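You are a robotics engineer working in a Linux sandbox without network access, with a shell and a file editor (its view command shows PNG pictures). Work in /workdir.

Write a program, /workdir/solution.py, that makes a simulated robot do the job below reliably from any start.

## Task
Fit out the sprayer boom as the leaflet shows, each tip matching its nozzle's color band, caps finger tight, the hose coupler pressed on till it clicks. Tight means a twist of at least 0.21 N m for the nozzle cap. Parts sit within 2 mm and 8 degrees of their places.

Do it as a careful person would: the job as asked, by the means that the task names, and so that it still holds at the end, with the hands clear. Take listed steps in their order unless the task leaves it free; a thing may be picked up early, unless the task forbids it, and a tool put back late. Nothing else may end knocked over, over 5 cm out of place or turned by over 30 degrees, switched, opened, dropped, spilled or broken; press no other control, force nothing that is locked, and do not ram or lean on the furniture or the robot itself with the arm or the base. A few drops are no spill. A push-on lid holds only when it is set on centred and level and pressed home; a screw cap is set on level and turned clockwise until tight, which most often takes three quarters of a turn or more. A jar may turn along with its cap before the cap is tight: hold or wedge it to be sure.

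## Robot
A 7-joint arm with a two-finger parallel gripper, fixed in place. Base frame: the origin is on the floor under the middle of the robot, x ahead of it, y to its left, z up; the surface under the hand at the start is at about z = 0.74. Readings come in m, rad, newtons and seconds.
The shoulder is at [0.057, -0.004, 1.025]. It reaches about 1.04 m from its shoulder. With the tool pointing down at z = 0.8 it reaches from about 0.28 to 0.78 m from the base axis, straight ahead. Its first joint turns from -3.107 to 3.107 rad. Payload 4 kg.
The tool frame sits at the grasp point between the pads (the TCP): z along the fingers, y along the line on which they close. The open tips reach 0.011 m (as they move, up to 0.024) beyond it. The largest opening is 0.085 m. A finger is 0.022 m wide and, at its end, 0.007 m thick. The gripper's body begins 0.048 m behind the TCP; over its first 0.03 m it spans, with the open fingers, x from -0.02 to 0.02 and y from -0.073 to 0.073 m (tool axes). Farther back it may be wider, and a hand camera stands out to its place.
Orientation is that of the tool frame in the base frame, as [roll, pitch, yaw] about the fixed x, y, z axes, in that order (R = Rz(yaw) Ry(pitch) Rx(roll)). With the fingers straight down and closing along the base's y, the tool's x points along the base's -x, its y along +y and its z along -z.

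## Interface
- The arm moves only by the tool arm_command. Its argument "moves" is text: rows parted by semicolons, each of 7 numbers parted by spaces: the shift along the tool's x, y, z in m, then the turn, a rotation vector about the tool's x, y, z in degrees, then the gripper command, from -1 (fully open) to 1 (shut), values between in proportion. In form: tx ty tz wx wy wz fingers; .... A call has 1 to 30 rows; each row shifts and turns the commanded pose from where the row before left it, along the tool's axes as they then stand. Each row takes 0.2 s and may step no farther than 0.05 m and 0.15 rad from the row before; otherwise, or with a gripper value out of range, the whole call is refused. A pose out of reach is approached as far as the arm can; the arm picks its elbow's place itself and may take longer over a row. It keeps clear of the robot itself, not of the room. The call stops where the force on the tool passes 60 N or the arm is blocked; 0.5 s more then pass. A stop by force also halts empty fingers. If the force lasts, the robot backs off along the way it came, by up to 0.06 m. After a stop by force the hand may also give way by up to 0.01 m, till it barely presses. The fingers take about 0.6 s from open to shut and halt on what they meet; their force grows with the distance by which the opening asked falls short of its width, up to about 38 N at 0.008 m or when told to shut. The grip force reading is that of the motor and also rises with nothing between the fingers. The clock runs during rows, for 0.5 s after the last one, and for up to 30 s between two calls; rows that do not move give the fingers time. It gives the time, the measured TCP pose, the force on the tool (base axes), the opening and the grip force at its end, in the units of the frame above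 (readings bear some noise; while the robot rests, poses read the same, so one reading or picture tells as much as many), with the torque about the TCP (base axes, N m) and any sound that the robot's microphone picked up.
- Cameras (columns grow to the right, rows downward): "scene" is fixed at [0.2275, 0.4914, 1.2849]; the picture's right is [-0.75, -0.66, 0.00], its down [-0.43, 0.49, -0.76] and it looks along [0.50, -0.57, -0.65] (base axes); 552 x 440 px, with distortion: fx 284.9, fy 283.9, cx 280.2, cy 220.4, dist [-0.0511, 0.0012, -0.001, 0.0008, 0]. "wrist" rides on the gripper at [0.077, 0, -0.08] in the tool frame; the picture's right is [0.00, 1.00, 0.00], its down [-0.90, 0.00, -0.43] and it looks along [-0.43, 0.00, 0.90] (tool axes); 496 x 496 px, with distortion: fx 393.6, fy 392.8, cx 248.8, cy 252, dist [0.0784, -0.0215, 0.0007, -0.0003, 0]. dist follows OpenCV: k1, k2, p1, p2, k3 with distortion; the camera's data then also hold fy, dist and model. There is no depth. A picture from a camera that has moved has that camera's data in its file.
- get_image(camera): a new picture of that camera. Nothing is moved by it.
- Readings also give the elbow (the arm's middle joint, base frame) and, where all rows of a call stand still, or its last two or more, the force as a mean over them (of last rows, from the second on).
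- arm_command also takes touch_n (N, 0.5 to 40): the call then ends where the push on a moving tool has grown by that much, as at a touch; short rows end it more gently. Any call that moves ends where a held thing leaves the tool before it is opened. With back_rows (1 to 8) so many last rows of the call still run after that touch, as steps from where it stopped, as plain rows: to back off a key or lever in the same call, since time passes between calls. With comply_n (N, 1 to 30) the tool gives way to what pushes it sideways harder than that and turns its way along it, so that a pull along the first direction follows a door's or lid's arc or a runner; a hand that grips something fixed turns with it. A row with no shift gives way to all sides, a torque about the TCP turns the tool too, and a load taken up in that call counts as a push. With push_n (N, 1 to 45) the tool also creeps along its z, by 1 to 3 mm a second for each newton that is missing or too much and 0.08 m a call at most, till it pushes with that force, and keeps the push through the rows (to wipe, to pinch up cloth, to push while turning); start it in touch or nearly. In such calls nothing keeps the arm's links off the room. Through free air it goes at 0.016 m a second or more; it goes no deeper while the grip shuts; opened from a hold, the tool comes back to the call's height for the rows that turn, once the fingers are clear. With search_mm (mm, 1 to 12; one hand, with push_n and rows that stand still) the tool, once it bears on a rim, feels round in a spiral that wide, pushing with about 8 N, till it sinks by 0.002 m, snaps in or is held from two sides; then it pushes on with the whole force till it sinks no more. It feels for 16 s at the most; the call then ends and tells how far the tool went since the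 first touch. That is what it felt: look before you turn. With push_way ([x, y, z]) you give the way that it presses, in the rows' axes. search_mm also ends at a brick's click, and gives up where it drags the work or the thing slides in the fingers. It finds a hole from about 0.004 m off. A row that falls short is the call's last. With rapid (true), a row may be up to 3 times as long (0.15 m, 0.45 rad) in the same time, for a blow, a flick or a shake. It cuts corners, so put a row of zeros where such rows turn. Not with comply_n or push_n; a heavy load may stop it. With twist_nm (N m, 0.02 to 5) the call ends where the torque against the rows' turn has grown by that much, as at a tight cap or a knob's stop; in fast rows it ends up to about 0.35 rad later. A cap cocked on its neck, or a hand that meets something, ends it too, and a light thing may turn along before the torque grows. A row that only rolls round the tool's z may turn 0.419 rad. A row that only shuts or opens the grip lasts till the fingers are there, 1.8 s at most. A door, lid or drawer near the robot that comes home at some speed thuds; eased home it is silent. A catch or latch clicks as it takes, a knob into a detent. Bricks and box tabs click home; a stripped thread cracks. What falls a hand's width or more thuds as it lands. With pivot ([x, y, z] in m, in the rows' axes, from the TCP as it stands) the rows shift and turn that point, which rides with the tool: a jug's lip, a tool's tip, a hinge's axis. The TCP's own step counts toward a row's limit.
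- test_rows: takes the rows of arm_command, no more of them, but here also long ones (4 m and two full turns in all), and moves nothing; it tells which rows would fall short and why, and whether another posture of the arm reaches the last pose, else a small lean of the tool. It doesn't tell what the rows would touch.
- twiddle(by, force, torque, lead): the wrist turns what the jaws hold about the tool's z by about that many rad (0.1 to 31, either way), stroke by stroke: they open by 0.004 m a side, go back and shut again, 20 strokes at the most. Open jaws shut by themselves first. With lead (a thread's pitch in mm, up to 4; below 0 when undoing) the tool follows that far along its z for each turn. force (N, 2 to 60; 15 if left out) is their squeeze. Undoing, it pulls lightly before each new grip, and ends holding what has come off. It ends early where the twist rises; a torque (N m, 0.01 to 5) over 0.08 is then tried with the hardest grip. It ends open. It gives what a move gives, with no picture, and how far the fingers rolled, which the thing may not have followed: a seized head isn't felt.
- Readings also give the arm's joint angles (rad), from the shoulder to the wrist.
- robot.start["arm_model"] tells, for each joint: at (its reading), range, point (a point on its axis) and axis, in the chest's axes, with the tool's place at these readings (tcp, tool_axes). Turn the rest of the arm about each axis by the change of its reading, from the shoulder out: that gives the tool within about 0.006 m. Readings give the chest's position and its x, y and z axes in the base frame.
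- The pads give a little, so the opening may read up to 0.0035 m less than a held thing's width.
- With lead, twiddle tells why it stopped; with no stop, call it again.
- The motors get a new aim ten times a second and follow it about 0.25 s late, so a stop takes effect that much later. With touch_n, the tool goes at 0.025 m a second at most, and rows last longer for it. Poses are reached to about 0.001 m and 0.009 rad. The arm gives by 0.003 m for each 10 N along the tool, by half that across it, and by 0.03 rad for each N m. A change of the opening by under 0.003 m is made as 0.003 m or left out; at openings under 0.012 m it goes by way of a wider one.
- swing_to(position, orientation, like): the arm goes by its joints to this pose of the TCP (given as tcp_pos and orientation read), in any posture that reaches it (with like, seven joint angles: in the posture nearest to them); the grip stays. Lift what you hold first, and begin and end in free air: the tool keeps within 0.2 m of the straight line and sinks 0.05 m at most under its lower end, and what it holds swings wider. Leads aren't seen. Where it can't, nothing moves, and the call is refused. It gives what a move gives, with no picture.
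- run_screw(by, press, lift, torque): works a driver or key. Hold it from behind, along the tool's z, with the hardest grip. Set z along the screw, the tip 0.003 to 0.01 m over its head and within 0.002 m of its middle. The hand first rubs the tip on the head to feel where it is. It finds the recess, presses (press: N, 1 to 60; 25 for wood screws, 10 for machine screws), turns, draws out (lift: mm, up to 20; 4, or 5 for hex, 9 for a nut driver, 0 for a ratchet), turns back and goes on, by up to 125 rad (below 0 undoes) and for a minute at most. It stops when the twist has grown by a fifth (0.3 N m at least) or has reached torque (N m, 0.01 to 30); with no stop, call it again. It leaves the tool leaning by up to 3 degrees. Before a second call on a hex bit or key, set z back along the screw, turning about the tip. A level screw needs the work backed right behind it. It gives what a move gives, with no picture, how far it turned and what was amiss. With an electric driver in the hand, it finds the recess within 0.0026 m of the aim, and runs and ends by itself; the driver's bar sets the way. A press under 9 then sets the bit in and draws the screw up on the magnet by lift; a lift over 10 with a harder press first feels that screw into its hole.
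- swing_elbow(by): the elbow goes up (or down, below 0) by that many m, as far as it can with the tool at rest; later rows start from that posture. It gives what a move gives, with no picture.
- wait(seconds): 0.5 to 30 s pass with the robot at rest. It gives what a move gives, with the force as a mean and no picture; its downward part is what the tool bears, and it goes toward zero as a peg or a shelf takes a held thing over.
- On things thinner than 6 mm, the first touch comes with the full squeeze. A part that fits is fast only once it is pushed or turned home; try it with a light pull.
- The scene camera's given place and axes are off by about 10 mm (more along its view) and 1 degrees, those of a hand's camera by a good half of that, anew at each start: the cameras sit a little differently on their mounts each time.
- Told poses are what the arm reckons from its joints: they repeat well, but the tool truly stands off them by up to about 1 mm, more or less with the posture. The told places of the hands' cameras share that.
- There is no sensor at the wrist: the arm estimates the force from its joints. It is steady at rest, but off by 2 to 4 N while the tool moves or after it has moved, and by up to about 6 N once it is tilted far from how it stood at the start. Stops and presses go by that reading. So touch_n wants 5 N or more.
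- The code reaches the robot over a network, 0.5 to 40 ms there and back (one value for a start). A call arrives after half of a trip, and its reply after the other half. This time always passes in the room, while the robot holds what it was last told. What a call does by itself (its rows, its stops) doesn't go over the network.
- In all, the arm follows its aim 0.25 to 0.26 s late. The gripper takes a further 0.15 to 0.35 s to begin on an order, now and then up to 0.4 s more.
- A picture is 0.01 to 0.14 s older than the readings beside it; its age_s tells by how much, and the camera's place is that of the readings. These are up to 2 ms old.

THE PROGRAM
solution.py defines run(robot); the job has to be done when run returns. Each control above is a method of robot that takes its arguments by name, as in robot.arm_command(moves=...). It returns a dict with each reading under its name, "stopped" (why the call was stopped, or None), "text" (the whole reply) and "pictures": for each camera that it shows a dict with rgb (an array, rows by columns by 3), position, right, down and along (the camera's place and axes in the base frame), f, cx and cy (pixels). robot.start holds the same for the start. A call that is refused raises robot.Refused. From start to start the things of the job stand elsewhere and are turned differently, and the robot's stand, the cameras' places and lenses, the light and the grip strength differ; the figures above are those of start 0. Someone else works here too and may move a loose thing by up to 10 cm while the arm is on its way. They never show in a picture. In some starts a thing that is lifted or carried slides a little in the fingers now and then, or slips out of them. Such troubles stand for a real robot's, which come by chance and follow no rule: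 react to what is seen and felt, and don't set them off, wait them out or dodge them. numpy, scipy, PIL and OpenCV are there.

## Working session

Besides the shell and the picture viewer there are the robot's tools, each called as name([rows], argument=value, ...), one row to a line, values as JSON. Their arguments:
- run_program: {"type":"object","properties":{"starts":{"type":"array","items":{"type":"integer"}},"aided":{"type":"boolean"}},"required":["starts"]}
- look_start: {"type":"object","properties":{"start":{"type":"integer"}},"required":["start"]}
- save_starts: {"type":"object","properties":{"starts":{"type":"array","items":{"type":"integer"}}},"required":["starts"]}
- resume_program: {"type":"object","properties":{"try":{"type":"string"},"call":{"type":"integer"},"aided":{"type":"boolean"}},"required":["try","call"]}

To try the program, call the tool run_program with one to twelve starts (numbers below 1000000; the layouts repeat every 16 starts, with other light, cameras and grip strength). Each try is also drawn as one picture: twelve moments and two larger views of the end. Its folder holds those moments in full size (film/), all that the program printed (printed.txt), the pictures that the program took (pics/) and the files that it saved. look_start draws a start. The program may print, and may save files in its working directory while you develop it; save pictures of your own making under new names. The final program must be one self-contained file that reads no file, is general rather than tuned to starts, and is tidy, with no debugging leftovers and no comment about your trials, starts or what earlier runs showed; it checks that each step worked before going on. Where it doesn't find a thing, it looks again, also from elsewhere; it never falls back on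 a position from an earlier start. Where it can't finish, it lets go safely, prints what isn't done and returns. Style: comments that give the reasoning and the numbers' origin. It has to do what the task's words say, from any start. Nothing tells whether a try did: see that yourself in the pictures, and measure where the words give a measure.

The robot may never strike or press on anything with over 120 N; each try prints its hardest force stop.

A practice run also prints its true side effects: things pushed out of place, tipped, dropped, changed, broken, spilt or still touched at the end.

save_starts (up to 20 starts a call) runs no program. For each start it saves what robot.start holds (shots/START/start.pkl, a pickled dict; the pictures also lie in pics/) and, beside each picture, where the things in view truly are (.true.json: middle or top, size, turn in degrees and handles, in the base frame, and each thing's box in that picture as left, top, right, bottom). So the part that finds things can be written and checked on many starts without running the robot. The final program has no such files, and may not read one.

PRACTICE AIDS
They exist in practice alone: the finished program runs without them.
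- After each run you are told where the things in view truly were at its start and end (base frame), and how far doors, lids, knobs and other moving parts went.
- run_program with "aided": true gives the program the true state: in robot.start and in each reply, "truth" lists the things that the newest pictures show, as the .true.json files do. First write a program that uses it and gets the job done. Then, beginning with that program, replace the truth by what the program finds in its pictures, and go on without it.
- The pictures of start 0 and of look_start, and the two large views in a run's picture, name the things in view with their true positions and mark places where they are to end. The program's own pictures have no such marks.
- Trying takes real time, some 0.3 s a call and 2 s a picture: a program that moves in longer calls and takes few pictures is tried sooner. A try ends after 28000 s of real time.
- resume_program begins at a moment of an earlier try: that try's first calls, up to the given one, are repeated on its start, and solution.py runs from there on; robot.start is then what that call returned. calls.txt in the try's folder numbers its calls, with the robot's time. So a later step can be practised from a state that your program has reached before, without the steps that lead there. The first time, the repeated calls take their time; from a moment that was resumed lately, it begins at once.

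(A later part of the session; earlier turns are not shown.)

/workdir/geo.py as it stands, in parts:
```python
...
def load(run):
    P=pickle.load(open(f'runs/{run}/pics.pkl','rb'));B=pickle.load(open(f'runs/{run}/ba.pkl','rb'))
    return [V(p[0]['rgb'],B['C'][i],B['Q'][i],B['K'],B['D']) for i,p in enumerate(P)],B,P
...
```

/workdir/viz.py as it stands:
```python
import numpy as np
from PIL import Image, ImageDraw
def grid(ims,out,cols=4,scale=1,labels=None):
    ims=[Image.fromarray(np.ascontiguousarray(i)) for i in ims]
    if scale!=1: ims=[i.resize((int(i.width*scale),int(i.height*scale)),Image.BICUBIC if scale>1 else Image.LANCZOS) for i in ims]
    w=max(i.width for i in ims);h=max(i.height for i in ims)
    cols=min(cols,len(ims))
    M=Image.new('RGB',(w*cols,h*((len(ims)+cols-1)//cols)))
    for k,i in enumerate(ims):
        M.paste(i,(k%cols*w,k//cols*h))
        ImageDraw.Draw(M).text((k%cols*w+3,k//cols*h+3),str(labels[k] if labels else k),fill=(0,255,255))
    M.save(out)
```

run_program(starts=[0,1,2,3,4,5,6,7], aided=true)

```text
start 0: the program ran to its end; ended at 32 s after 24 calls; force stops 0; side effects: none; picture: runs/006_start0/film.png
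truly, at the start (base frame, m): nozzle strainer middle [0.416, 0.317, 0.756], turned -97.0 degrees; sealing washer middle [0.514, 0.279, 0.769], turned -94.0 degrees; red spray tip middle [0.446, 0.166, 0.748], turned 163.0 degrees; nozzle strainer middle [0.505, 0.018, 0.756], turned -42.0 degrees; sealing washer middle [0.511, 0.24, 0.769], turned -94.0 degrees; yellow spray tip middle [0.466, 0.094, 0.748], turned -65.0 degrees; nozzle strainer middle [0.5, 0.455, 0.756], turned -38.0 degrees; sealing washer middle [0.509, 0.2, 0.769], turned -94.0 degrees; blue spray tip middle [0.518, 0.076, 0.748], turned 118.0 degrees; nozzle cap middle [0.423, -0.03, 0.748], turned -149.0 degrees; nozzle cap middle [0.336, 0.036, 0.748], turned 30.0 degrees; nozzle cap middle [0.364, -0.036, 0.748], turned -162.0 degrees; hose coupler middle [0.402, 0.051, 0.755], turned -171.0 degrees; leaflet middle [0.768, 0.02, 0.873], turned -82.0 degrees; nozzle rack middle [0.515, 0.299, 0.756], turned -94.0 degrees
truly, at the end (base frame, m): nozzle strainer middle [0.416, 0.317, 0.756], turned -97.0 degrees; sealing washer middle [0.514, 0.279, 0.769], turned -94.0 degrees; red spray tip middle [0.446, 0.166, 0.748], turned 163.0 degrees; nozzle strainer middle [0.505, 0.018, 0.756], turned -42.0 degrees; sealing washer middle [0.511, 0.24, 0.769], turned -94.0 degrees; yellow spray tip middle [0.466, 0.094, 0.748], turned -65.0 degrees; nozzle strainer middle [0.5, 0.455, 0.756], turned -38.0 degrees; sealing washer middle [0.509, 0.2, 0.769], turned -94.0 degrees; blue spray tip middle [0.518, 0.076, 0.748], turned 118.0 degrees; nozzle cap middle [0.423, -0.03, 0.748], turned -149.0 degrees; nozzle cap middle [0.336, 0.036, 0.748], turned 30.0 degrees; nozzle cap middle [0.364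, -0.036, 0.748], turned -162.0 degrees; hose coupler middle [0.402, 0.051, 0.755], turned -171.0 degrees; nozzle rack middle [0.515, 0.299, 0.756], turned -94.0 degrees; leaflet middle [0.768, 0.02, 0.873], turned -82.0 degrees
8.9 [0.188, 0.218, -0.042, 1.503, 0.005, 1.426, 0.002]
True [ 0.59 -0.18  0.95] 0 [-0.208, 0.489, 0.185, 1.587, -0.133, 0.81, 0.113]
True [0.58 0.02 0.95] 0 [0.096, 0.408, 0.072, 1.714, -0.037, 0.752, 0.035]
True [0.57 0.22 0.95] 0 [0.386, 0.49, -0.045, 1.581, 0.042, 0.808, -0.035]
True [0.56 0.42 0.95] 0 [0.646, 0.717, -0.115, 1.175, 0.101, 0.995, -0.063]
True [0.46 0.4  0.96] 0 [0.84, 0.679, 0.087, 1.171, -0.051, 1.297, -0.922]
True [0.47 0.23 0.96] 0 [0.511, 0.443, 0.01, 1.581, -0.003, 1.112, -0.302]
True [0.47 0.04 0.96] 0 [0.112, 0.335, 0.03, 1.751, -0.009, 1.049, 0.305]
True [ 0.48 -0.15  0.96] 0 [-0.279, 0.398, 0.103, 1.651, -0.047, 1.091, 0.974]
True [ 0.61 -0.05  0.89] 0 [0.047, 0.691, 0.23, 1.37, -0.157, 1.093, 0.113]
True [0.6  0.12 0.89] 0 [0.302, 0.695, 0.136, 1.353, -0.091, 1.094, 0.065]
True [0.59 0.29 0.89] 0 [0.545, 0.822, 0.087, 1.098, -0.061, 1.22, 0.035]

start 1: the program ran to its end; ended at 29 s after 24 calls; force stops 0; side effects: none; picture: runs/006_start1/film.png
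truly, at the start (base frame, m): sealing washer middle [0.402, -0.554, 0.769], turned 178.0 degrees; red spray tip middle [0.267, -0.527, 0.748], turned 99.0 degrees; nozzle strainer middle [0.224, -0.672, 0.764], turned -135.0 degrees; sealing washer middle [0.362, -0.552, 0.769], turned 178.0 degrees; yellow spray tip middle [0.206, -0.547, 0.748], turned 26.0 degrees; nozzle strainer middle [0.495, -0.494, 0.756], turned 14.0 degrees; sealing washer middle [0.322, -0.55, 0.769], turned 178.0 degrees; blue spray tip middle [0.007, -0.63, 0.748], turned -103.0 degrees; nozzle cap middle [0.4, -0.48, 0.748], turned 161.0 degrees; nozzle cap middle [0.01, -0.566, 0.748], turned -151.0 degrees; nozzle cap middle [0.148, -0.5, 0.748], turned -55.0 degrees; hose coupler middle [0.239, -0.611, 0.755], turned 27.0 degrees
truly, at the end (base frame, m): nozzle strainer middle [0.333, -0.627, 0.756], turned 90.0 degrees; sealing washer middle [0.402, -0.554, 0.769], turned 178.0 degrees; sealing washer middle [0.362, -0.552, 0.769], turned 178.0 degrees; nozzle strainer middle [0.495, -0.494, 0.756], turned 14.0 degrees; sealing washer middle [0.322, -0.55, 0.769], turned 178.0 degrees; nozzle cap middle [0.4, -0.48, 0.748], turned 161.0 degrees; nozzle cap middle [0.01, -0.566, 0.748], turned -151.0 degrees; nozzle cap middle [0.148, -0.5, 0.748], turned -55.0 degrees; hose coupler middle [0.239, -0.611, 0.755], turned 27.0 degrees; nozzle rack middle [0.422, -0.554, 0.756], turned 178.0 degrees; leaflet middle [0.333, -0.897, 0.873], turned 177.0 degrees
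6.2 [-1.3, 0.216, -0.021, 1.504, 0.002, 1.422, -0.002]
True [-0.03 -0.65  0.95] 0 [-1.634, 0.717, 0.166, 1.162, -0.136, 1.005, 0.089]
True [ 0.17 -0.65  0.95] 0 [-1.354, 0.717, 0.11, 1.159, -0.087, 1.004, 0.059]
True [ 0.36 -0.65  0.95] 0 [-1.108, 0.887, 0.066, 0.827, -0.058, 1.169, 0.033]
True [ 0.54 -0.62  0.94] 10 [-0.895, 0.955, 0.04, 0.756, -0.035, 0.991, 0.021]
True [ 0.52 -0.52  0.96] 10 [-0.78, 0.902, 0.209, 0.742, -0.185, 1.335, -0.888]
True [ 0.38 -0.55  0.96] 0 [-0.998, 0.86, 0.133, 0.81, -0.096, 1.473, -0.267]
True [ 0.2  -0.54  0.96] 0 [-1.306, 0.653, 0.038, 1.21, -0.021, 1.279, 0.333]
True [ 0.01 -0.53  0.96] 0 [-1.67, 0.592, -0.002, 1.321, 0.002, 1.227, 0.958]
True [ 0.09 -0.67  0.89] 2 [-1.468, 0.99, 0.162, 0.747, -0.136, 1.377, 0.061]
True [ 0.26 -0.67  0.89] 6 [-1.239, 0.995, 0.126, 0.74, -0.112, 1.304, 0.052]
True [ 0.42 -0.66  0.89] 16 [-1.037, 1.007, 0.094, 0.761, -0.093, 1.094, 0.045]

start 2: the program ran to its end; ended at 34 s after 24 calls; force stops 0; side effects: none; picture: runs/006_start2/film.png
truly, at the start (base frame, m): nozzle strainer middle [0.478, 0.26, 0.756], turned -36.0 degrees; sealing washer middle [0.611, 0.322, 0.769], turned -107.0 degrees; red spray tip middle [0.52, -0.082, 0.748], turned -172.0 degrees; nozzle strainer middle [0.557, 0.162, 0.756], turned -33.0 degrees; sealing washer middle [0.599, 0.284, 0.769], turned -107.0 degrees; yellow spray tip middle [0.61, -0.038, 0.748], turned -82.0 degrees; nozzle strainer middle [0.493, 0.329, 0.756], turned -11.0 degrees; sealing washer middle [0.587, 0.246, 0.769], turned -107.0 degrees; blue spray tip middle [0.553, -0.133, 0.748], turned -134.0 degrees; nozzle cap middle [0.488, -0.181, 0.748], turned -136.0 degrees; nozzle cap middle [0.484, 0.114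, 0.748], turned 13.0 degrees; nozzle cap middle [0.693, -0.207, 0.748], turned 24.0 degrees; hose coupler middle [0.641, 0.108, 0.755], turned 66.0 degrees; nozzle rack middle [0.617, 0.341, 0.756], turned -107.0 degrees
truly, at the end (base frame, m): nozzle strainer middle [0.478, 0.26, 0.756], turned -36.0 degrees; sealing washer middle [0.611, 0.322, 0.769], turned -107.0 degrees; nozzle strainer middle [0.557, 0.162, 0.756], turned -33.0 degrees; sealing washer middle [0.599, 0.284, 0.769], turned -107.0 degrees; nozzle strainer middle [0.493, 0.329, 0.756], turned -11.0 degrees; sealing washer middle [0.587, 0.246, 0.769], turned -107.0 degrees; nozzle cap middle [0.488, -0.181, 0.748], turned -136.0 degrees; nozzle cap middle [0.484, 0.114, 0.748], turned 13.0 degrees; nozzle cap middle [0.693, -0.207, 0.748], turned 24.0 degrees; hose coupler middle [0.641, 0.108, 0.755], turned 66.0 degrees; nozzle rack middle [0.617, 0.341, 0.756], turned -107.0 degrees; leaflet middle [0.915, 0.055, 0.873], turned -92.0 degrees
9.7 [0.169, 0.216, -0.038, 1.503, 0.005, 1.424, -0.005]
True [ 0.66 -0.17  0.95] 0 [-0.192, 0.642, 0.164, 1.309, -0.134, 0.937, 0.098]
True [0.66 0.03 0.95] 0 [0.096, 0.592, 0.079, 1.398, -0.056, 0.892, 0.04]
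True [0.66 0.23 0.95] 0 [0.36, 0.686, -0.007, 1.223, 0.005, 0.967, 0.002]
True [0.66 0.43 0.95] 0 [0.606, 0.965, -0.049, 0.667, 0.045, 1.25, -0.012]
True [0.56 0.41 0.96] 0 [0.721, 0.913, 0.106, 0.703, -0.086, 1.527, -0.927]
True [0.56 0.24 0.96] 0 [0.445, 0.644, 0.012, 1.225, -0.009, 1.267, -0.304]
True [0.56 0.05 0.96] 0 [0.077, 0.524, -0.042, 1.447, 0.021, 1.169, 0.291]
True [ 0.55 -0.13  0.96] 0 [-0.312, 0.538, -0.073, 1.422, 0.042, 1.18, 0.913]
True [ 0.69 -0.04  0.89] 0 [-0.024, 0.887, 0.105, 0.965, -0.086, 1.293, 0.054]
True [0.69 0.13 0.89] 0 [0.22, 0.918, 0.049, 0.899, -0.038, 1.323, 0.023]
True [0.68 0.3  0.89] 4 [0.443, 1.009, 0.007, 0.709, -0.003, 1.353, 0.003]

start 3: the program ran to its end; ended at 33 s after 24 calls; force stops 0; side effects: none; picture: runs/006_start3/film.png
truly, at the start (base frame, m): nozzle strainer middle [0.719, 0.443, 0.756], turned 19.0 degrees; sealing washer middle [0.646, 0.338, 0.769], turned -96.0 degrees; red spray tip middle [0.634, 0.133, 0.748], turned -163.0 degrees; nozzle strainer middle [0.626, 0.199, 0.756], turned 107.0 degrees; yellow spray tip middle [0.517, 0.254, 0.748], turned 151.0 degrees; nozzle strainer middle [0.543, 0.419, 0.756], turned 114.0 degrees; blue spray tip middle [0.537, 0.012, 0.748], turned -98.0 degrees; nozzle cap middle [0.581, 0.066, 0.748], turned 178.0 degrees; nozzle cap middle [0.554, -0.097, 0.748], turned -163.0 degrees; nozzle cap middle [0.579, 0.13, 0.748], turned -128.0 degrees; hose coupler middle [0.65, -0.163, 0.755], turned 173.0 degrees
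truly, at the end (base frame, m): nozzle strainer middle [0.719, 0.443, 0.756], turned 19.0 degrees; sealing washer middle [0.646, 0.338, 0.769], turned -96.0 degrees; nozzle strainer middle [0.626, 0.199, 0.756], turned 107.0 degrees; sealing washer middle [0.642, 0.299, 0.769], turned -96.0 degrees; yellow spray tip middle [0.517, 0.254, 0.748], turned 151.0 degrees; nozzle strainer middle [0.543, 0.419, 0.756], turned 114.0 degrees; sealing washer middle [0.638, 0.259, 0.769], turned -96.0 degrees; nozzle cap middle [0.581, 0.066, 0.748], turned 178.0 degrees; nozzle cap middle [0.554, -0.097, 0.748], turned -163.0 degrees; nozzle cap middle [0.579, 0.13, 0.748], turned -128.0 degrees; hose coupler middle [0.65, -0.163, 0.755], turned 173.0 degrees; nozzle rack middle [0.648, 0.358, 0.756], turned -96.0 degrees; leaflet middle [0.965, 0.158, 0.873], turned -82.0 degrees
9.3 [0.286, 0.215, 0.042, 1.504, -0.007, 1.424, 0.016]
True [ 0.68 -0.13  0.95] 0 [-0.133, 0.661, 0.145, 1.272, -0.12, 0.956, 0.084]
True [0.68 0.07 0.95] 0 [0.145, 0.637, 0.061, 1.312, -0.051, 0.93, 0.031]
True [0.68 0.27 0.95] 0 [0.407, 0.764, -0.009, 1.072, 0.009, 1.038, -0.007]
True [0.67 0.46 0.95] 4 [0.632, 0.983, -0.047, 0.649, 0.042, 1.178, -0.019]
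True [0.57 0.45 0.96] 4 [0.744, 0.937, 0.101, 0.648, -0.089, 1.489, -0.937]
True [0.58 0.28 0.96] 0 [0.496, 0.737, 0.005, 1.051, -0.009, 1.353, -0.311]
True [0.57 0.1  0.96] 0 [0.166, 0.569, -0.033, 1.365, 0.014, 1.206, 0.295]
True [ 0.56 -0.09  0.96] 0 [-0.223, 0.545, -0.075, 1.412, 0.038, 1.185, 0.915]
True [0.71 0.   0.89] 0 [0.04, 0.929, 0.11, 0.873, -0.094, 1.34, 0.044]
True [0.71 0.17 0.89] 0 [0.272, 1.005, 0.061, 0.712, -0.056, 1.424, 0.019]
True [0.7  0.33 0.89] 8 [0.489, 1.044, 0.026, 0.644, -0.023, 1.316, 0.003]

start 4: the program ran to its end; ended at 34 s after 24 calls; force stops 0; side effects: none; picture: runs/006_start4/film.png
truly, at the start (base frame, m): nozzle strainer middle [0.554, 0.267, 0.756], turned -104.0 degrees; red spray tip middle [0.558, -0.131, 0.748], turned 177.0 degrees; nozzle strainer middle [0.536, 0.229, 0.756], turned 52.0 degrees; yellow spray tip middle [0.552, 0.0, 0.748], turned -42.0 degrees; nozzle strainer middle [0.71, 0.013, 0.764], turned 9.0 degrees; blue spray tip middle [0.501, -0.28, 0.748], turned 148.0 degrees; nozzle cap middle [0.567, -0.255, 0.748], turned 9.0 degrees; nozzle cap middle [0.601, -0.055, 0.748], turned 6.0 degrees; nozzle cap middle [0.661, -0.047, 0.748], turned 116.0 degrees; hose coupler middle [0.581, -0.195, 0.755], turned 155.0 degrees; bump knob middle [0.56, -0.52, 0.751], turned -90.0 degrees
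truly, at the end (base frame, m): nozzle strainer middle [0.554, 0.267, 0.756], turned -104.0 degrees; sealing washer middle [0.642, 0.169, 0.769], turned -82.0 degrees; nozzle strainer middle [0.536, 0.229, 0.756], turned 52.0 degrees; yellow spray tip middle [0.552, 0.0, 0.748], turned -42.0 degrees; nozzle strainer middle [0.71, 0.013, 0.764], turned 9.0 degrees; sealing washer middle [0.654, 0.09, 0.769], turned -82.0 degrees; nozzle cap middle [0.567, -0.255, 0.748], turned 9.0 degrees; nozzle cap middle [0.601, -0.055, 0.748], turned 6.0 degrees; nozzle cap middle [0.661, -0.047, 0.748], turned 116.0 degrees; hose coupler middle [0.581, -0.195, 0.755], turned 155.0 degrees; nozzle rack middle [0.639, 0.188, 0.756], turned -82.0 degrees; leaflet middle [0.987, 0.111, 0.873], turned -79.0 degrees
9.4 [0.134, 0.215, -0.005, 1.503, 0.003, 1.426, 0.002]
True [ 0.7  -0.21  0.95] 0 [-0.246, 0.763, 0.145, 1.082, -0.131, 1.045, 0.079]
True [ 0.7  -0.    0.95] 0 [0.031, 0.677, 0.073, 1.239, -0.059, 0.96, 0.04]
True [0.7  0.2  0.95] 0 [0.297, 0.749, 0.003, 1.103, 0.0, 1.023, 0.003]
True [0.69 0.39 0.95] 2 [0.541, 0.951, -0.04, 0.705, 0.04, 1.185, -0.016]
True [0.6  0.37 0.96] 0 [0.639, 0.937, 0.115, 0.654, -0.098, 1.55, -0.929]
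True [0.6  0.2  0.96] 0 [0.358, 0.698, 0.024, 1.129, -0.023, 1.309, -0.295]
True [0.6  0.02 0.96] 0 [0.002, 0.609, -0.038, 1.299, 0.017, 1.232, 0.298]
True [ 0.59 -0.17  0.96] 0 [-0.361, 0.654, -0.093, 1.222, 0.056, 1.267, 0.913]
True [ 0.73 -0.07  0.89] 0 [-0.087, 1.021, 0.086, 0.684, -0.075, 1.436, 0.033]
True [0.73 0.09 0.89] 0 [0.152, 1.03, 0.044, 0.665, -0.04, 1.445, 0.017]
True [0.72 0.26 0.89] 8 [0.377, 0.998, 0.005, 0.744, -0.003, 1.258, 0.002]

start 5: the program ran to its end; ended at 33 s after 24 calls; force stops 0; side effects: none; picture: runs/006_start5/film.png
truly, at the start (base frame, m): nozzle strainer middle [0.627, 0.032, 0.756], turned -167.0 degrees; sealing washer middle [0.566, 0.215, 0.769], turned -92.0 degrees; red spray tip middle [0.524, -0.247, 0.748], turned -144.0 degrees; nozzle strainer middle [0.481, 0.289, 0.756], turned 90.0 degrees; sealing washer middle [0.565, 0.175, 0.769], turned -92.0 degrees; yellow spray tip middle [0.625, 0.096, 0.748], turned 45.0 degrees; nozzle strainer middle [0.444, 0.196, 0.756], turned 19.0 degrees; sealing washer middle [0.563, 0.135, 0.769], turned -92.0 degrees; blue spray tip middle [0.455, 0.124, 0.748], turned -82.0 degrees; nozzle cap middle [0.47, -0.093, 0.748], turned -145.0 degrees; nozzle cap middle [0.636, 0.182, 0.748], turned 141.0 degrees; nozzle cap middle [0.602, -0.201, 0.748], turned 79.0 degrees; hose coupler middle [0.552, 0.007, 0.755], turned -136.0 degrees; nozzle rack middle [0.567, 0.235, 0.756], turned -92.0 degrees
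truly, at the end (base frame, m): nozzle strainer middle [0.627, 0.032, 0.756], turned -167.0 degrees; sealing washer middle [0.566, 0.215, 0.769], turned -92.0 degrees; red spray tip middle [0.524, -0.247, 0.748], turned -144.0 degrees; nozzle strainer middle [0.481, 0.289, 0.756], turned 90.0 degrees; sealing washer middle [0.565, 0.175, 0.769], turned -92.0 degrees; yellow spray tip middle [0.625, 0.096, 0.748], turned 45.0 degrees; nozzle strainer middle [0.444, 0.196, 0.756], turned 19.0 degrees; sealing washer middle [0.563, 0.135, 0.769], turned -92.0 degrees; blue spray tip middle [0.455, 0.124, 0.748], turned -82.0 degrees; nozzle cap middle [0.47, -0.093, 0.748], turned -145.0 degrees; nozzle cap middle [0.636, 0.182, 0.748], turned 141.0 degrees; nozzle cap middle [0.602, -0.201, 0.748], turned 79.0 degrees; hose coupler middle [0.552, 0.007, 0.755], turned -136.0 degrees; nozzle rack middle [0.567, 0.235, 0.756], turned -92.0 degrees; leaflet middle [0.926, 0.062, 0.873], turned -79.0 degrees
9.3 [0.14, 0.215, 0.049, 1.503, -0.01, 1.426, 0.016]
True [ 0.65 -0.24  0.95] 0 [-0.291, 0.656, 0.169, 1.286, -0.133, 0.946, 0.091]
True [ 0.65 -0.04  0.95] 0 [-0.009, 0.555, 0.08, 1.468, -0.056, 0.859, 0.044]
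True [0.65 0.16 0.95] 0 [0.269, 0.606, -0.01, 1.377, 0.012, 0.897, -0.012]
True [0.65 0.36 0.95] 0 [0.524, 0.808, -0.073, 0.995, 0.063, 1.079, -0.031]
True [0.54 0.35 0.96] 0 [0.677, 0.74, 0.124, 1.049, -0.086, 1.351, -0.902]
True [0.55 0.17 0.96] 0 [0.358, 0.55, 0.047, 1.396, -0.026, 1.196, -0.288]
True [ 0.54 -0.02  0.96] 0 [-0.035, 0.483, 0.016, 1.513, -0.012, 1.143, 0.323]
True [ 0.54 -0.2   0.96] 0 [-0.417, 0.567, -0.014, 1.37, 0.003, 1.208, 0.946]
True [ 0.67 -0.1   0.89] 0 [-0.105, 0.864, 0.15, 1.018, -0.12, 1.272, 0.072]
True [0.67 0.06 0.89] 0 [0.155, 0.845, 0.112, 1.054, -0.086, 1.244, 0.051]
True [0.67 0.23 0.89] 0 [0.386, 0.96, 0.058, 0.81, -0.044, 1.372, 0.021]

start 6: the program ran to its end; ended at 32 s after 24 calls; force stops 0; side effects: none; picture: runs/006_start6/film.png
truly, at the start (base frame, m): nozzle strainer middle [0.555, 0.542, 0.756], turned -102.0 degrees; sealing washer middle [0.522, 0.341, 0.769], turned -82.0 degrees; nozzle strainer middle [0.404, 0.277, 0.756], turned 123.0 degrees; sealing washer middle [0.527, 0.301, 0.769], turned -82.0 degrees; nozzle strainer middle [0.448, 0.257, 0.756], turned 102.0 degrees; blue spray tip middle [0.447, 0.079, 0.748], turned 65.0 degrees; nozzle cap middle [0.594, -0.116, 0.748], turned -117.0 degrees; nozzle cap middle [0.416, -0.007, 0.748], turned 25.0 degrees; nozzle cap middle [0.463, 0.175, 0.748], turned -114.0 degrees; hose coupler middle [0.491, -0.086, 0.755], turned 43.0 degrees; bump knob middle [0.46, -0.37, 0.751], turned -90.0 degrees
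truly, at the end (base frame, m): nozzle strainer middle [0.555, 0.542, 0.756], turned -102.0 degrees; sealing washer middle [0.522, 0.341, 0.769], turned -82.0 degrees; nozzle strainer middle [0.404, 0.277, 0.756], turned 123.0 degrees; sealing washer middle [0.527, 0.301, 0.769], turned -82.0 degrees; nozzle strainer middle [0.448, 0.257, 0.756], turned 102.0 degrees; sealing washer middle [0.533, 0.261, 0.769], turned -82.0 degrees; nozzle cap middle [0.594, -0.116, 0.748], turned -117.0 degrees; nozzle cap middle [0.416, -0.007, 0.748], turned 25.0 degrees; nozzle cap middle [0.463, 0.175, 0.748], turned -114.0 degrees; hose coupler middle [0.491, -0.086, 0.755], turned 43.0 degrees; nozzle rack middle [0.52, 0.36, 0.756], turned -82.0 degrees; leaflet middle [0.845, 0.126, 0.873], turned -105.0 degrees
9.2 [0.302, 0.215, -0.066, 1.506, 0.016, 1.419, -0.014]
True [ 0.61 -0.09  0.95] 0 [-0.044, 0.487, 0.173, 1.588, -0.119, 0.815, 0.101]
True [0.61 0.11 0.95] 0 [0.244, 0.497, 0.059, 1.566, -0.038, 0.822, 0.035]
True [0.61 0.31 0.95] 0 [0.499, 0.658, -0.035, 1.281, 0.019, 0.946, -0.003]
True [0.6  0.51 0.95] 2 [0.735, 0.944, -0.07, 0.728, 0.066, 1.18, -0.019]
True [0.5  0.5  0.96] 4 [0.874, 0.88, 0.087, 0.773, -0.077, 1.422, -0.927]
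True [0.5  0.33 0.96] 0 [0.63, 0.648, -0.021, 1.227, 0.005, 1.271, -0.309]
True [0.49 0.15 0.96] 0 [0.297, 0.436, -0.049, 1.593, 0.026, 1.112, 0.286]
True [ 0.49 -0.04  0.96] 0 [-0.124, 0.372, -0.033, 1.695, 0.016, 1.077, 0.916]
True [0.63 0.04 0.89] 0 [0.143, 0.749, 0.133, 1.25, -0.099, 1.152, 0.077]
True [0.63 0.21 0.89] 0 [0.38, 0.836, 0.059, 1.07, -0.047, 1.239, 0.035]
True [0.63 0.38 0.89] 2 [0.592, 1.035, 0.017, 0.654, -0.014, 1.419, 0.012]

start 7: the program ran to its end; ended at 32 s after 24 calls; force stops 0; side effects: none; picture: runs/006_start7/film.png
truly, at the start (base frame, m): nozzle strainer middle [0.6, 0.328, 0.756], turned -162.0 degrees; sealing washer middle [0.511, 0.223, 0.769], turned -72.0 degrees; red spray tip middle [0.544, -0.158, 0.748], turned -126.0 degrees; nozzle strainer middle [0.716, 0.445, 0.756], turned -129.0 degrees; sealing washer middle [0.523, 0.185, 0.769], turned -72.0 degrees; yellow spray tip middle [0.51, -0.03, 0.748], turned 10.0 degrees; nozzle strainer middle [0.599, 0.431, 0.756], turned 176.0 degrees; sealing washer middle [0.536, 0.147, 0.769], turned -72.0 degrees; blue spray tip middle [0.506, 0.011, 0.748], turned -99.0 degrees; nozzle cap middle [0.607, 0.093, 0.748], turned 122.0 degrees; nozzle cap middle [0.551, 0.016, 0.748], turned -10.0 degrees; nozzle cap middle [0.594, -0.073, 0.748], turned 75.0 degrees; hose coupler middle [0.49, -0.084, 0.755], turned 98.0 degrees; nozzle rack middle [0.505, 0.242, 0.756], turned -72.0 degrees
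truly, at the end (base frame, m): nozzle strainer middle [0.6, 0.328, 0.756], turned -162.0 degrees; sealing washer middle [0.511, 0.223, 0.769], turned -72.0 degrees; nozzle strainer middle [0.716, 0.445, 0.756], turned -129.0 degrees; yellow spray tip middle [0.51, -0.03, 0.748], turned 10.0 degrees; nozzle strainer middle [0.599, 0.431, 0.756], turned 176.0 degrees; blue spray tip middle [0.506, 0.011, 0.748], turned -99.0 degrees; nozzle cap middle [0.607, 0.093, 0.748], turned 122.0 degrees; nozzle cap middle [0.551, 0.016, 0.748], turned -10.0 degrees; nozzle cap middle [0.594, -0.073, 0.748], turned 75.0 degrees; hose coupler middle [0.49, -0.084, 0.755], turned 98.0 degrees; leaflet middle [0.875, 0.23, 0.873], turned -94.0 degrees; nozzle rack middle [0.505, 0.242, 0.756], turned -72.0 degrees
9.2 [0.258, 0.216, 0.035, 1.503, -0.009, 1.426, 0.014]
True [ 0.68 -0.15  0.95] 0 [-0.15, 0.656, 0.161, 1.283, -0.131, 0.946, 0.096]
True [0.68 0.05 0.95] 0 [0.129, 0.62, 0.077, 1.347, -0.059, 0.908, 0.04]
True [0.68 0.25 0.95] 0 [0.389, 0.737, 0.002, 1.126, 0.0, 1.011, 0.0]
True [0.66 0.45 0.95] 4 [0.618, 0.932, -0.044, 0.752, 0.04, 1.121, -0.014]
True [0.56 0.43 0.96] 4 [0.742, 0.881, 0.122, 0.763, -0.103, 1.431, -0.922]
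True [0.57 0.26 0.96] 0 [0.48, 0.702, 0.024, 1.117, -0.021, 1.316, -0.293]
True [0.57 0.08 0.96] 0 [0.124, 0.555, -0.042, 1.389, 0.016, 1.192, 0.298]
True [ 0.56 -0.1   0.96] 0 [-0.265, 0.546, -0.082, 1.408, 0.038, 1.185, 0.918]
True [ 0.7  -0.02  0.89] 0 [0.009, 0.92, 0.103, 0.892, -0.089, 1.335, 0.051]
True [0.7  0.15 0.89] 0 [0.25, 0.976, 0.054, 0.773, -0.045, 1.391, 0.021]
True [0.69 0.32 0.89] 8 [0.478, 1.0, 0.045, 0.731, -0.04, 1.269, 0.014]
```

```bash
cd /workdir; sed -i "s/^        print(ok.*/        if not ok: print(arm.reading['text'])/; /^    print(arm.reading\['t'\]/d" exp_survey.py; cat main.py exp_survey.py > solution.py
python3 - <<'E'
import pickle
from viz import *
ims=[]
for s,I in ((1,(1,2,9,10)),(4,(0,1,8,9))):
    d=pickle.load(open(f'runs/006_start{s}/survey.pkl','rb'))['data']
    ims+=[d[i][0]['rgb'] for i in I]
grid(ims,'v/a.png',4)
E
```

```text
(no output)
```

run_program(starts=[8,9,10,11,12,13,14,15], aided=true)

```text
start 8: the program ran to its end; ended at 34 s after 24 calls; force stops 0; side effects: none; picture: runs/007_start8/film.png
truly, at the start (base frame, m): nozzle strainer middle [0.598, 0.331, 0.756], turned 125.0 degrees; sealing washer middle [0.52, 0.4, 0.769], turned -90.0 degrees; red spray tip middle [0.435, -0.009, 0.748], turned -44.0 degrees; nozzle strainer middle [0.434, 0.406, 0.756], turned -22.0 degrees; sealing washer middle [0.52, 0.36, 0.769], turned -90.0 degrees; yellow spray tip middle [0.461, 0.207, 0.748], turned 108.0 degrees; nozzle strainer middle [0.61, 0.252, 0.764], turned -30.0 degrees; sealing washer middle [0.52, 0.32, 0.769], turned -90.0 degrees; blue spray tip middle [0.578, 0.451, 0.748], turned 173.0 degrees; nozzle cap middle [0.547, -0.002, 0.748], turned -1.0 degrees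; nozzle cap middle [0.457, 0.278, 0.748], turned -133.0 degrees; nozzle cap middle [0.502, -0.08, 0.748], turned -128.0 degrees; hose coupler middle [0.544, 0.104, 0.755], turned -131.0 degrees; bump knob middle [0.46, -0.32, 0.751], turned -90.0 degrees
truly, at the end (base frame, m): nozzle strainer middle [0.598, 0.331, 0.756], turned 125.0 degrees; sealing washer middle [0.52, 0.4, 0.769], turned -90.0 degrees; red spray tip middle [0.435, -0.009, 0.748], turned -44.0 degrees; nozzle strainer middle [0.434, 0.406, 0.756], turned -22.0 degrees; sealing washer middle [0.52, 0.36, 0.769], turned -90.0 degrees; yellow spray tip middle [0.461, 0.207, 0.748], turned 108.0 degrees; nozzle strainer middle [0.61, 0.252, 0.764], turned -30.0 degrees; sealing washer middle [0.52, 0.32, 0.769], turned -90.0 degrees; blue spray tip middle [0.578, 0.451, 0.748], turned 173.0 degrees; nozzle cap middle [0.547, -0.002, 0.748], turned -1.0 degrees; nozzle cap middle [0.457, 0.278, 0.748], turned -133.0 degrees; nozzle cap middle [0.502, -0.08, 0.748], turned -128.0 degrees; hose coupler middle [0.544, 0.104, 0.755], turned -131.0 degrees; nozzle rack middle [0.52, 0.42, 0.756], turned -90.0 degrees; leaflet middle [0.863, 0.255, 0.873], turned -83.0 degrees

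start 9: the program ran to its end; ended at 30 s after 24 calls; force stops 0; side effects: none; picture: runs/007_start9/film.png
truly, at the start (base frame, m): nozzle strainer middle [0.523, 0.491, 0.756], turned 142.0 degrees; sealing washer middle [0.464, 0.361, 0.769], turned -89.0 degrees; nozzle strainer middle [0.488, 0.138, 0.756], turned -76.0 degrees; sealing washer middle [0.465, 0.321, 0.769], turned -89.0 degrees; yellow spray tip middle [0.525, 0.353, 0.748], turned 170.0 degrees; nozzle strainer middle [0.388, 0.452, 0.756], turned 52.0 degrees; sealing washer middle [0.465, 0.281, 0.769], turned -89.0 degrees; blue spray tip middle [0.659, 0.233, 0.748], turned -44.0 degrees; nozzle cap middle [0.448, 0.089, 0.748], turned -67.0 degrees; nozzle cap middle [0.458, 0.002, 0.748], turned -31.0 degrees; nozzle cap middle [0.379, 0.003, 0.748], turned 90.0 degrees; hose coupler middle [0.356, 0.317, 0.755], turned -95.0 degrees; nozzle rack middle [0.464, 0.381, 0.756], turned -89.0 degrees
truly, at the end (base frame, m): nozzle strainer middle [0.523, 0.491, 0.756], turned 142.0 degrees; sealing washer middle [0.464, 0.361, 0.769], turned -89.0 degrees; nozzle strainer middle [0.488, 0.138, 0.756], turned -76.0 degrees; sealing washer middle [0.465, 0.321, 0.769], turned -89.0 degrees; yellow spray tip middle [0.525, 0.353, 0.748], turned 170.0 degrees; nozzle strainer middle [0.388, 0.452, 0.756], turned 52.0 degrees; sealing washer middle [0.465, 0.281, 0.769], turned -89.0 degrees; nozzle cap middle [0.448, 0.089, 0.748], turned -67.0 degrees; nozzle cap middle [0.458, 0.002, 0.748], turned -31.0 degrees; nozzle cap middle [0.379, 0.003, 0.748], turned 90.0 degrees; hose coupler middle [0.356, 0.317, 0.755], turned -95.0 degrees; nozzle rack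 middle [0.464, 0.381, 0.756], turned -89.0 degrees; leaflet middle [0.827, 0.112, 0.873], turned -97.0 degrees

start 10: the program ran to its end; ended at 32 s after 24 calls; force stops 0; side effects: none; picture: runs/007_start10/film.png
truly, at the start (base frame, m): nozzle strainer middle [0.671, 0.412, 0.756], turned 72.0 degrees; sealing washer middle [0.476, 0.251, 0.769], turned -85.0 degrees; red spray tip middle [0.356, -0.052, 0.748], turned 98.0 degrees; nozzle strainer middle [0.352, 0.254, 0.756], turned -26.0 degrees; sealing washer middle [0.479, 0.211, 0.769], turned -85.0 degrees; yellow spray tip middle [0.487, 0.076, 0.748], turned 158.0 degrees; nozzle strainer middle [0.373, 0.194, 0.756], turned 74.0 degrees; sealing washer middle [0.483, 0.171, 0.769], turned -85.0 degrees; blue spray tip middle [0.534, 0.339, 0.748], turned 167.0 degrees; nozzle cap middle [0.36, 0.06, 0.748], turned -177.0 degrees; nozzle cap middle [0.613, -0.147, 0.748], turned -142.0 degrees; nozzle cap middle [0.436, -0.164, 0.748], turned 144.0 degrees; hose coupler middle [0.488, -0.026, 0.755], turned 36.0 degrees; nozzle rack middle [0.474, 0.271, 0.756], turned -85.0 degrees
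truly, at the end (base frame, m): sealing washer middle [0.476, 0.251, 0.769], turned -85.0 degrees; red spray tip middle [0.356, -0.052, 0.748], turned 98.0 degrees; nozzle strainer middle [0.352, 0.254, 0.756], turned -26.0 degrees; sealing washer middle [0.479, 0.211, 0.769], turned -85.0 degrees; yellow spray tip middle [0.487, 0.076, 0.748], turned 158.0 degrees; nozzle strainer middle [0.373, 0.194, 0.756], turned 74.0 degrees; sealing washer middle [0.483, 0.171, 0.769], turned -85.0 degrees; blue spray tip middle [0.534, 0.339, 0.748], turned 167.0 degrees; nozzle cap middle [0.36, 0.06, 0.748], turned -177.0 degrees; nozzle cap middle [0.613, -0.147, 0.748], turned -142.0 degrees; nozzle cap middle [0.436, -0.164, 0.748], turned 144.0 degrees; hose coupler middle [0.488, -0.026, 0.755], turned 36.0 degrees; nozzle rack middle [0.474, 0.271, 0.756], turned -85.0 degrees; leaflet middle [0.809, 0.27, 0.873], turned -92.0 degrees

start 11: the program ran to its end; ended at 32 s after 24 calls; force stops 0; side effects: none; picture: runs/007_start11/film.png
truly, at the start (base frame, m): nozzle strainer middle [0.659, 0.449, 0.756], turned -179.0 degrees; sealing washer middle [0.631, 0.367, 0.769], turned -87.0 degrees; red spray tip middle [0.69, 0.294, 0.748], turned 14.0 degrees; nozzle strainer middle [0.5, 0.398, 0.756], turned -43.0 degrees; sealing washer middle [0.633, 0.327, 0.769], turned -87.0 degrees; yellow spray tip middle [0.554, -0.005, 0.748], turned 151.0 degrees; nozzle strainer middle [0.654, 0.139, 0.756], turned -46.0 degrees; sealing washer middle [0.635, 0.287, 0.769], turned -87.0 degrees; blue spray tip middle [0.535, 0.062, 0.748], turned 131.0 degrees; nozzle cap middle [0.671, -0.053, 0.748], turned -167.0 degrees; nozzle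 cap middle [0.527, 0.307, 0.748], turned 45.0 degrees; nozzle cap middle [0.511, 0.127, 0.748], turned 122.0 degrees; hose coupler middle [0.637, 0.196, 0.755], turned -95.0 degrees
truly, at the end (base frame, m): nozzle strainer middle [0.659, 0.449, 0.756], turned -179.0 degrees; sealing washer middle [0.631, 0.367, 0.769], turned -87.0 degrees; red spray tip middle [0.69, 0.294, 0.748], turned 14.0 degrees; nozzle strainer middle [0.5, 0.398, 0.756], turned -43.0 degrees; sealing washer middle [0.633, 0.327, 0.769], turned -87.0 degrees; yellow spray tip middle [0.554, -0.005, 0.748], turned 151.0 degrees; nozzle strainer middle [0.654, 0.139, 0.756], turned -46.0 degrees; sealing washer middle [0.635, 0.287, 0.769], turned -87.0 degrees; blue spray tip middle [0.535, 0.062, 0.748], turned 131.0 degrees; nozzle cap middle [0.671, -0.053, 0.748], turned -167.0 degrees; nozzle cap middle [0.527, 0.307, 0.748], turned 45.0 degrees; nozzle cap middle [0.511, 0.127, 0.748], turned 122.0 degrees; hose coupler middle [0.637, 0.196, 0.755], turned -95.0 degrees; nozzle rack middle [0.631, 0.387, 0.756], turned -87.0 degrees; leaflet middle [0.958, 0.202, 0.873], turned -107.0 degrees

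start 12: the program ran to its end; ended at 31 s after 24 calls; force stops 0; side effects: none; picture: runs/007_start12/film.png
truly, at the start (base frame, m): nozzle strainer middle [0.387, -0.39, 0.756], turned 154.0 degrees; sealing washer middle [0.323, -0.473, 0.769], turned 179.0 degrees; red spray tip middle [0.232, -0.413, 0.748], turned -160.0 degrees; nozzle strainer middle [0.267, -0.571, 0.764], turned 163.0 degrees; sealing washer middle [0.283, -0.472, 0.769], turned 179.0 degrees; yellow spray tip middle [-0.045, -0.459, 0.748], turned 39.0 degrees; nozzle strainer middle [0.271, -0.534, 0.756], turned -75.0 degrees; sealing washer middle [0.243, -0.472, 0.769], turned 179.0 degrees; blue spray tip middle [0.314, -0.342, 0.748], turned -26.0 degrees; nozzle cap middle [0.319, -0.538, 0.748], turned 175.0 degrees; nozzle cap middle [0.157, -0.498, 0.748], turned 80.0 degrees; nozzle cap middle [0.218, -0.362, 0.748], turned 141.0 degrees; hose coupler middle [0.08, -0.433, 0.755], turned 18.0 degrees; nozzle rack middle [0.343, -0.474, 0.756], turned 179.0 degrees
truly, at the end (base frame, m): nozzle strainer middle [0.387, -0.39, 0.756], turned 154.0 degrees; sealing washer middle [0.323, -0.473, 0.769], turned 179.0 degrees; red spray tip middle [0.232, -0.413, 0.748], turned -160.0 degrees; nozzle strainer middle [0.267, -0.571, 0.764], turned 163.0 degrees; sealing washer middle [0.283, -0.472, 0.769], turned 179.0 degrees; yellow spray tip middle [-0.045, -0.459, 0.748], turned 39.0 degrees; nozzle strainer middle [0.271, -0.534, 0.756], turned -75.0 degrees; sealing washer middle [0.243, -0.472, 0.769], turned 179.0 degrees; blue spray tip middle [0.314, -0.342, 0.748], turned -26.0 degrees; nozzle cap middle [0.319, -0.538, 0.748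], turned 175.0 degrees; nozzle cap middle [0.157, -0.498, 0.748], turned 80.0 degrees; nozzle cap middle [0.218, -0.362, 0.748], turned 141.0 degrees; hose coupler middle [0.08, -0.433, 0.755], turned 18.0 degrees; nozzle rack middle [0.343, -0.474, 0.756], turned 179.0 degrees; leaflet middle [0.098, -0.78, 0.873], turned 170.0 degrees

start 13: the program ran to its end; ended at 33 s after 24 calls; force stops 0; side effects: none; picture: runs/007_start13/film.png
truly, at the start (base frame, m): nozzle strainer middle [0.446, 0.415, 0.756], turned 168.0 degrees; sealing washer middle [0.57, 0.25, 0.769], turned -90.0 degrees; red spray tip middle [0.576, 0.116, 0.748], turned -145.0 degrees; nozzle strainer middle [0.768, 0.157, 0.756], turned -27.0 degrees; sealing washer middle [0.57, 0.21, 0.769], turned -90.0 degrees; yellow spray tip middle [0.465, 0.191, 0.748], turned -83.0 degrees; nozzle strainer middle [0.666, 0.421, 0.756], turned -131.0 degrees; sealing washer middle [0.57, 0.17, 0.769], turned -90.0 degrees; blue spray tip middle [0.594, 0.024, 0.748], turned 32.0 degrees; nozzle cap middle [0.634, 0.214, 0.748], turned -163.0 degrees; nozzle cap middle [0.605, -0.03, 0.748], turned -164.0 degrees; nozzle cap middle [0.533, -0.035, 0.748], turned -172.0 degrees; hose coupler middle [0.624, -0.173, 0.755], turned -94.0 degrees; nozzle rack middle [0.57, 0.27, 0.756], turned -90.0 degrees
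truly, at the end (base frame, m): nozzle strainer middle [0.446, 0.415, 0.756], turned 168.0 degrees; sealing washer middle [0.57, 0.25, 0.769], turned -90.0 degrees; red spray tip middle [0.576, 0.116, 0.748], turned -145.0 degrees; nozzle strainer middle [0.768, 0.157, 0.756], turned -27.0 degrees; sealing washer middle [0.57, 0.21, 0.769], turned -90.0 degrees; yellow spray tip middle [0.465, 0.191, 0.748], turned -83.0 degrees; nozzle strainer middle [0.666, 0.421, 0.756], turned -131.0 degrees; sealing washer middle [0.57, 0.17, 0.769], turned -90.0 degrees; blue spray tip middle [0.594, 0.024, 0.748], turned 32.0 degrees; nozzle cap middle [0.634, 0.214, 0.748], turned -163.0 degrees; nozzle cap middle [0.605, -0.03, 0.748], turned -164.0 degrees; nozzle cap middle [0.533, -0.035, 0.748], turned -172.0 degrees; hose coupler middle [0.624, -0.173, 0.755], turned -94.0 degrees; nozzle rack middle [0.57, 0.27, 0.756], turned -90.0 degrees; leaflet middle [0.91, 0.113, 0.873], turned -89.0 degrees

start 14: the program ran to its end; ended at 33 s after 24 calls; force stops 0; side effects: none; picture: runs/007_start14/film.png
truly, at the start (base frame, m): nozzle strainer middle [0.457, 0.311, 0.756], turned -115.0 degrees; sealing washer middle [0.571, 0.247, 0.769], turned -85.0 degrees; red spray tip middle [0.528, -0.259, 0.748], turned 55.0 degrees; nozzle strainer middle [0.635, 0.237, 0.756], turned -35.0 degrees; sealing washer middle [0.574, 0.207, 0.769], turned -85.0 degrees; yellow spray tip middle [0.466, 0.253, 0.748], turned 69.0 degrees; nozzle strainer middle [0.62, -0.048, 0.756], turned -172.0 degrees; sealing washer middle [0.577, 0.167, 0.769], turned -85.0 degrees; blue spray tip middle [0.572, 0.035, 0.748], turned -27.0 degrees; nozzle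 cap middle [0.477, -0.112, 0.748], turned 103.0 degrees; nozzle cap middle [0.506, 0.022, 0.748], turned 1.0 degrees; nozzle cap middle [0.542, -0.047, 0.748], turned 103.0 degrees; hose coupler middle [0.477, -0.047, 0.755], turned 9.0 degrees; bump knob middle [0.51, -0.47, 0.751], turned -90.0 degrees; wound spool middle [0.6, -0.55, 0.765], turned -90.0 degrees
truly, at the end (base frame, m): nozzle strainer middle [0.457, 0.311, 0.756], turned -115.0 degrees; sealing washer middle [0.571, 0.247, 0.769], turned -85.0 degrees; nozzle strainer middle [0.635, 0.237, 0.756], turned -35.0 degrees; sealing washer middle [0.574, 0.207, 0.769], turned -85.0 degrees; yellow spray tip middle [0.466, 0.253, 0.748], turned 69.0 degrees; nozzle strainer middle [0.62, -0.048, 0.756], turned -172.0 degrees; sealing washer middle [0.577, 0.167, 0.769], turned -85.0 degrees; blue spray tip middle [0.572, 0.035, 0.748], turned -27.0 degrees; nozzle cap middle [0.477, -0.112, 0.748], turned 103.0 degrees; nozzle cap middle [0.506, 0.022, 0.748], turned 1.0 degrees; nozzle cap middle [0.542, -0.047, 0.748], turned 103.0 degrees; hose coupler middle [0.477, -0.047, 0.755], turned 9.0 degrees; nozzle rack middle [0.569, 0.267, 0.756], turned -85.0 degrees; leaflet middle [0.906, 0.155, 0.873], turned -90.0 degrees

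start 15: the program ran to its end; ended at 33 s after 24 calls; force stops 0; side effects: none; picture: runs/007_start15/film.png
truly, at the start (base frame, m): nozzle strainer middle [0.604, -0.024, 0.756], turned 31.0 degrees; sealing washer middle [0.554, 0.325, 0.769], turned -93.0 degrees; red spray tip middle [0.49, -0.098, 0.748], turned 53.0 degrees; nozzle strainer middle [0.452, 0.367, 0.756], turned 53.0 degrees; sealing washer middle [0.552, 0.285, 0.769], turned -93.0 degrees; yellow spray tip middle [0.566, 0.069, 0.748], turned -85.0 degrees; nozzle strainer middle [0.561, 0.183, 0.756], turned 69.0 degrees; sealing washer middle [0.549, 0.245, 0.769], turned -93.0 degrees; blue spray tip middle [0.604, 0.029, 0.748], turned -42.0 degrees; nozzle cap middle [0.598, 0.12, 0.748], turned -66.0 degrees; nozzle cap middle [0.468, 0.258, 0.748], turned -16.0 degrees; nozzle cap middle [0.489, 0.047, 0.748], turned -125.0 degrees; hose coupler middle [0.621, -0.148, 0.755], turned -23.0 degrees; nozzle rack middle [0.555, 0.345, 0.756], turned -93.0 degrees
truly, at the end (base frame, m): nozzle strainer middle [0.604, -0.024, 0.756], turned 31.0 degrees; sealing washer middle [0.554, 0.325, 0.769], turned -93.0 degrees; red spray tip middle [0.49, -0.098, 0.748], turned 53.0 degrees; nozzle strainer middle [0.452, 0.367, 0.756], turned 53.0 degrees; sealing washer middle [0.552, 0.285, 0.769], turned -93.0 degrees; yellow spray tip middle [0.566, 0.069, 0.748], turned -85.0 degrees; nozzle strainer middle [0.561, 0.183, 0.756], turned 69.0 degrees; sealing washer middle [0.549, 0.245, 0.769], turned -93.0 degrees; blue spray tip middle [0.604, 0.029, 0.748], turned -42.0 degrees; nozzle cap middle [0.598, 0.12, 0.748], turned -66.0 degrees; nozzle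 cap middle [0.468, 0.258, 0.748], turned -16.0 degrees; nozzle cap middle [0.489, 0.047, 0.748], turned -125.0 degrees; hose coupler middle [0.621, -0.148, 0.755], turned -23.0 degrees; nozzle rack middle [0.555, 0.345, 0.756], turned -93.0 degrees; leaflet middle [0.887, 0.148, 0.873], turned -90.0 degrees
```

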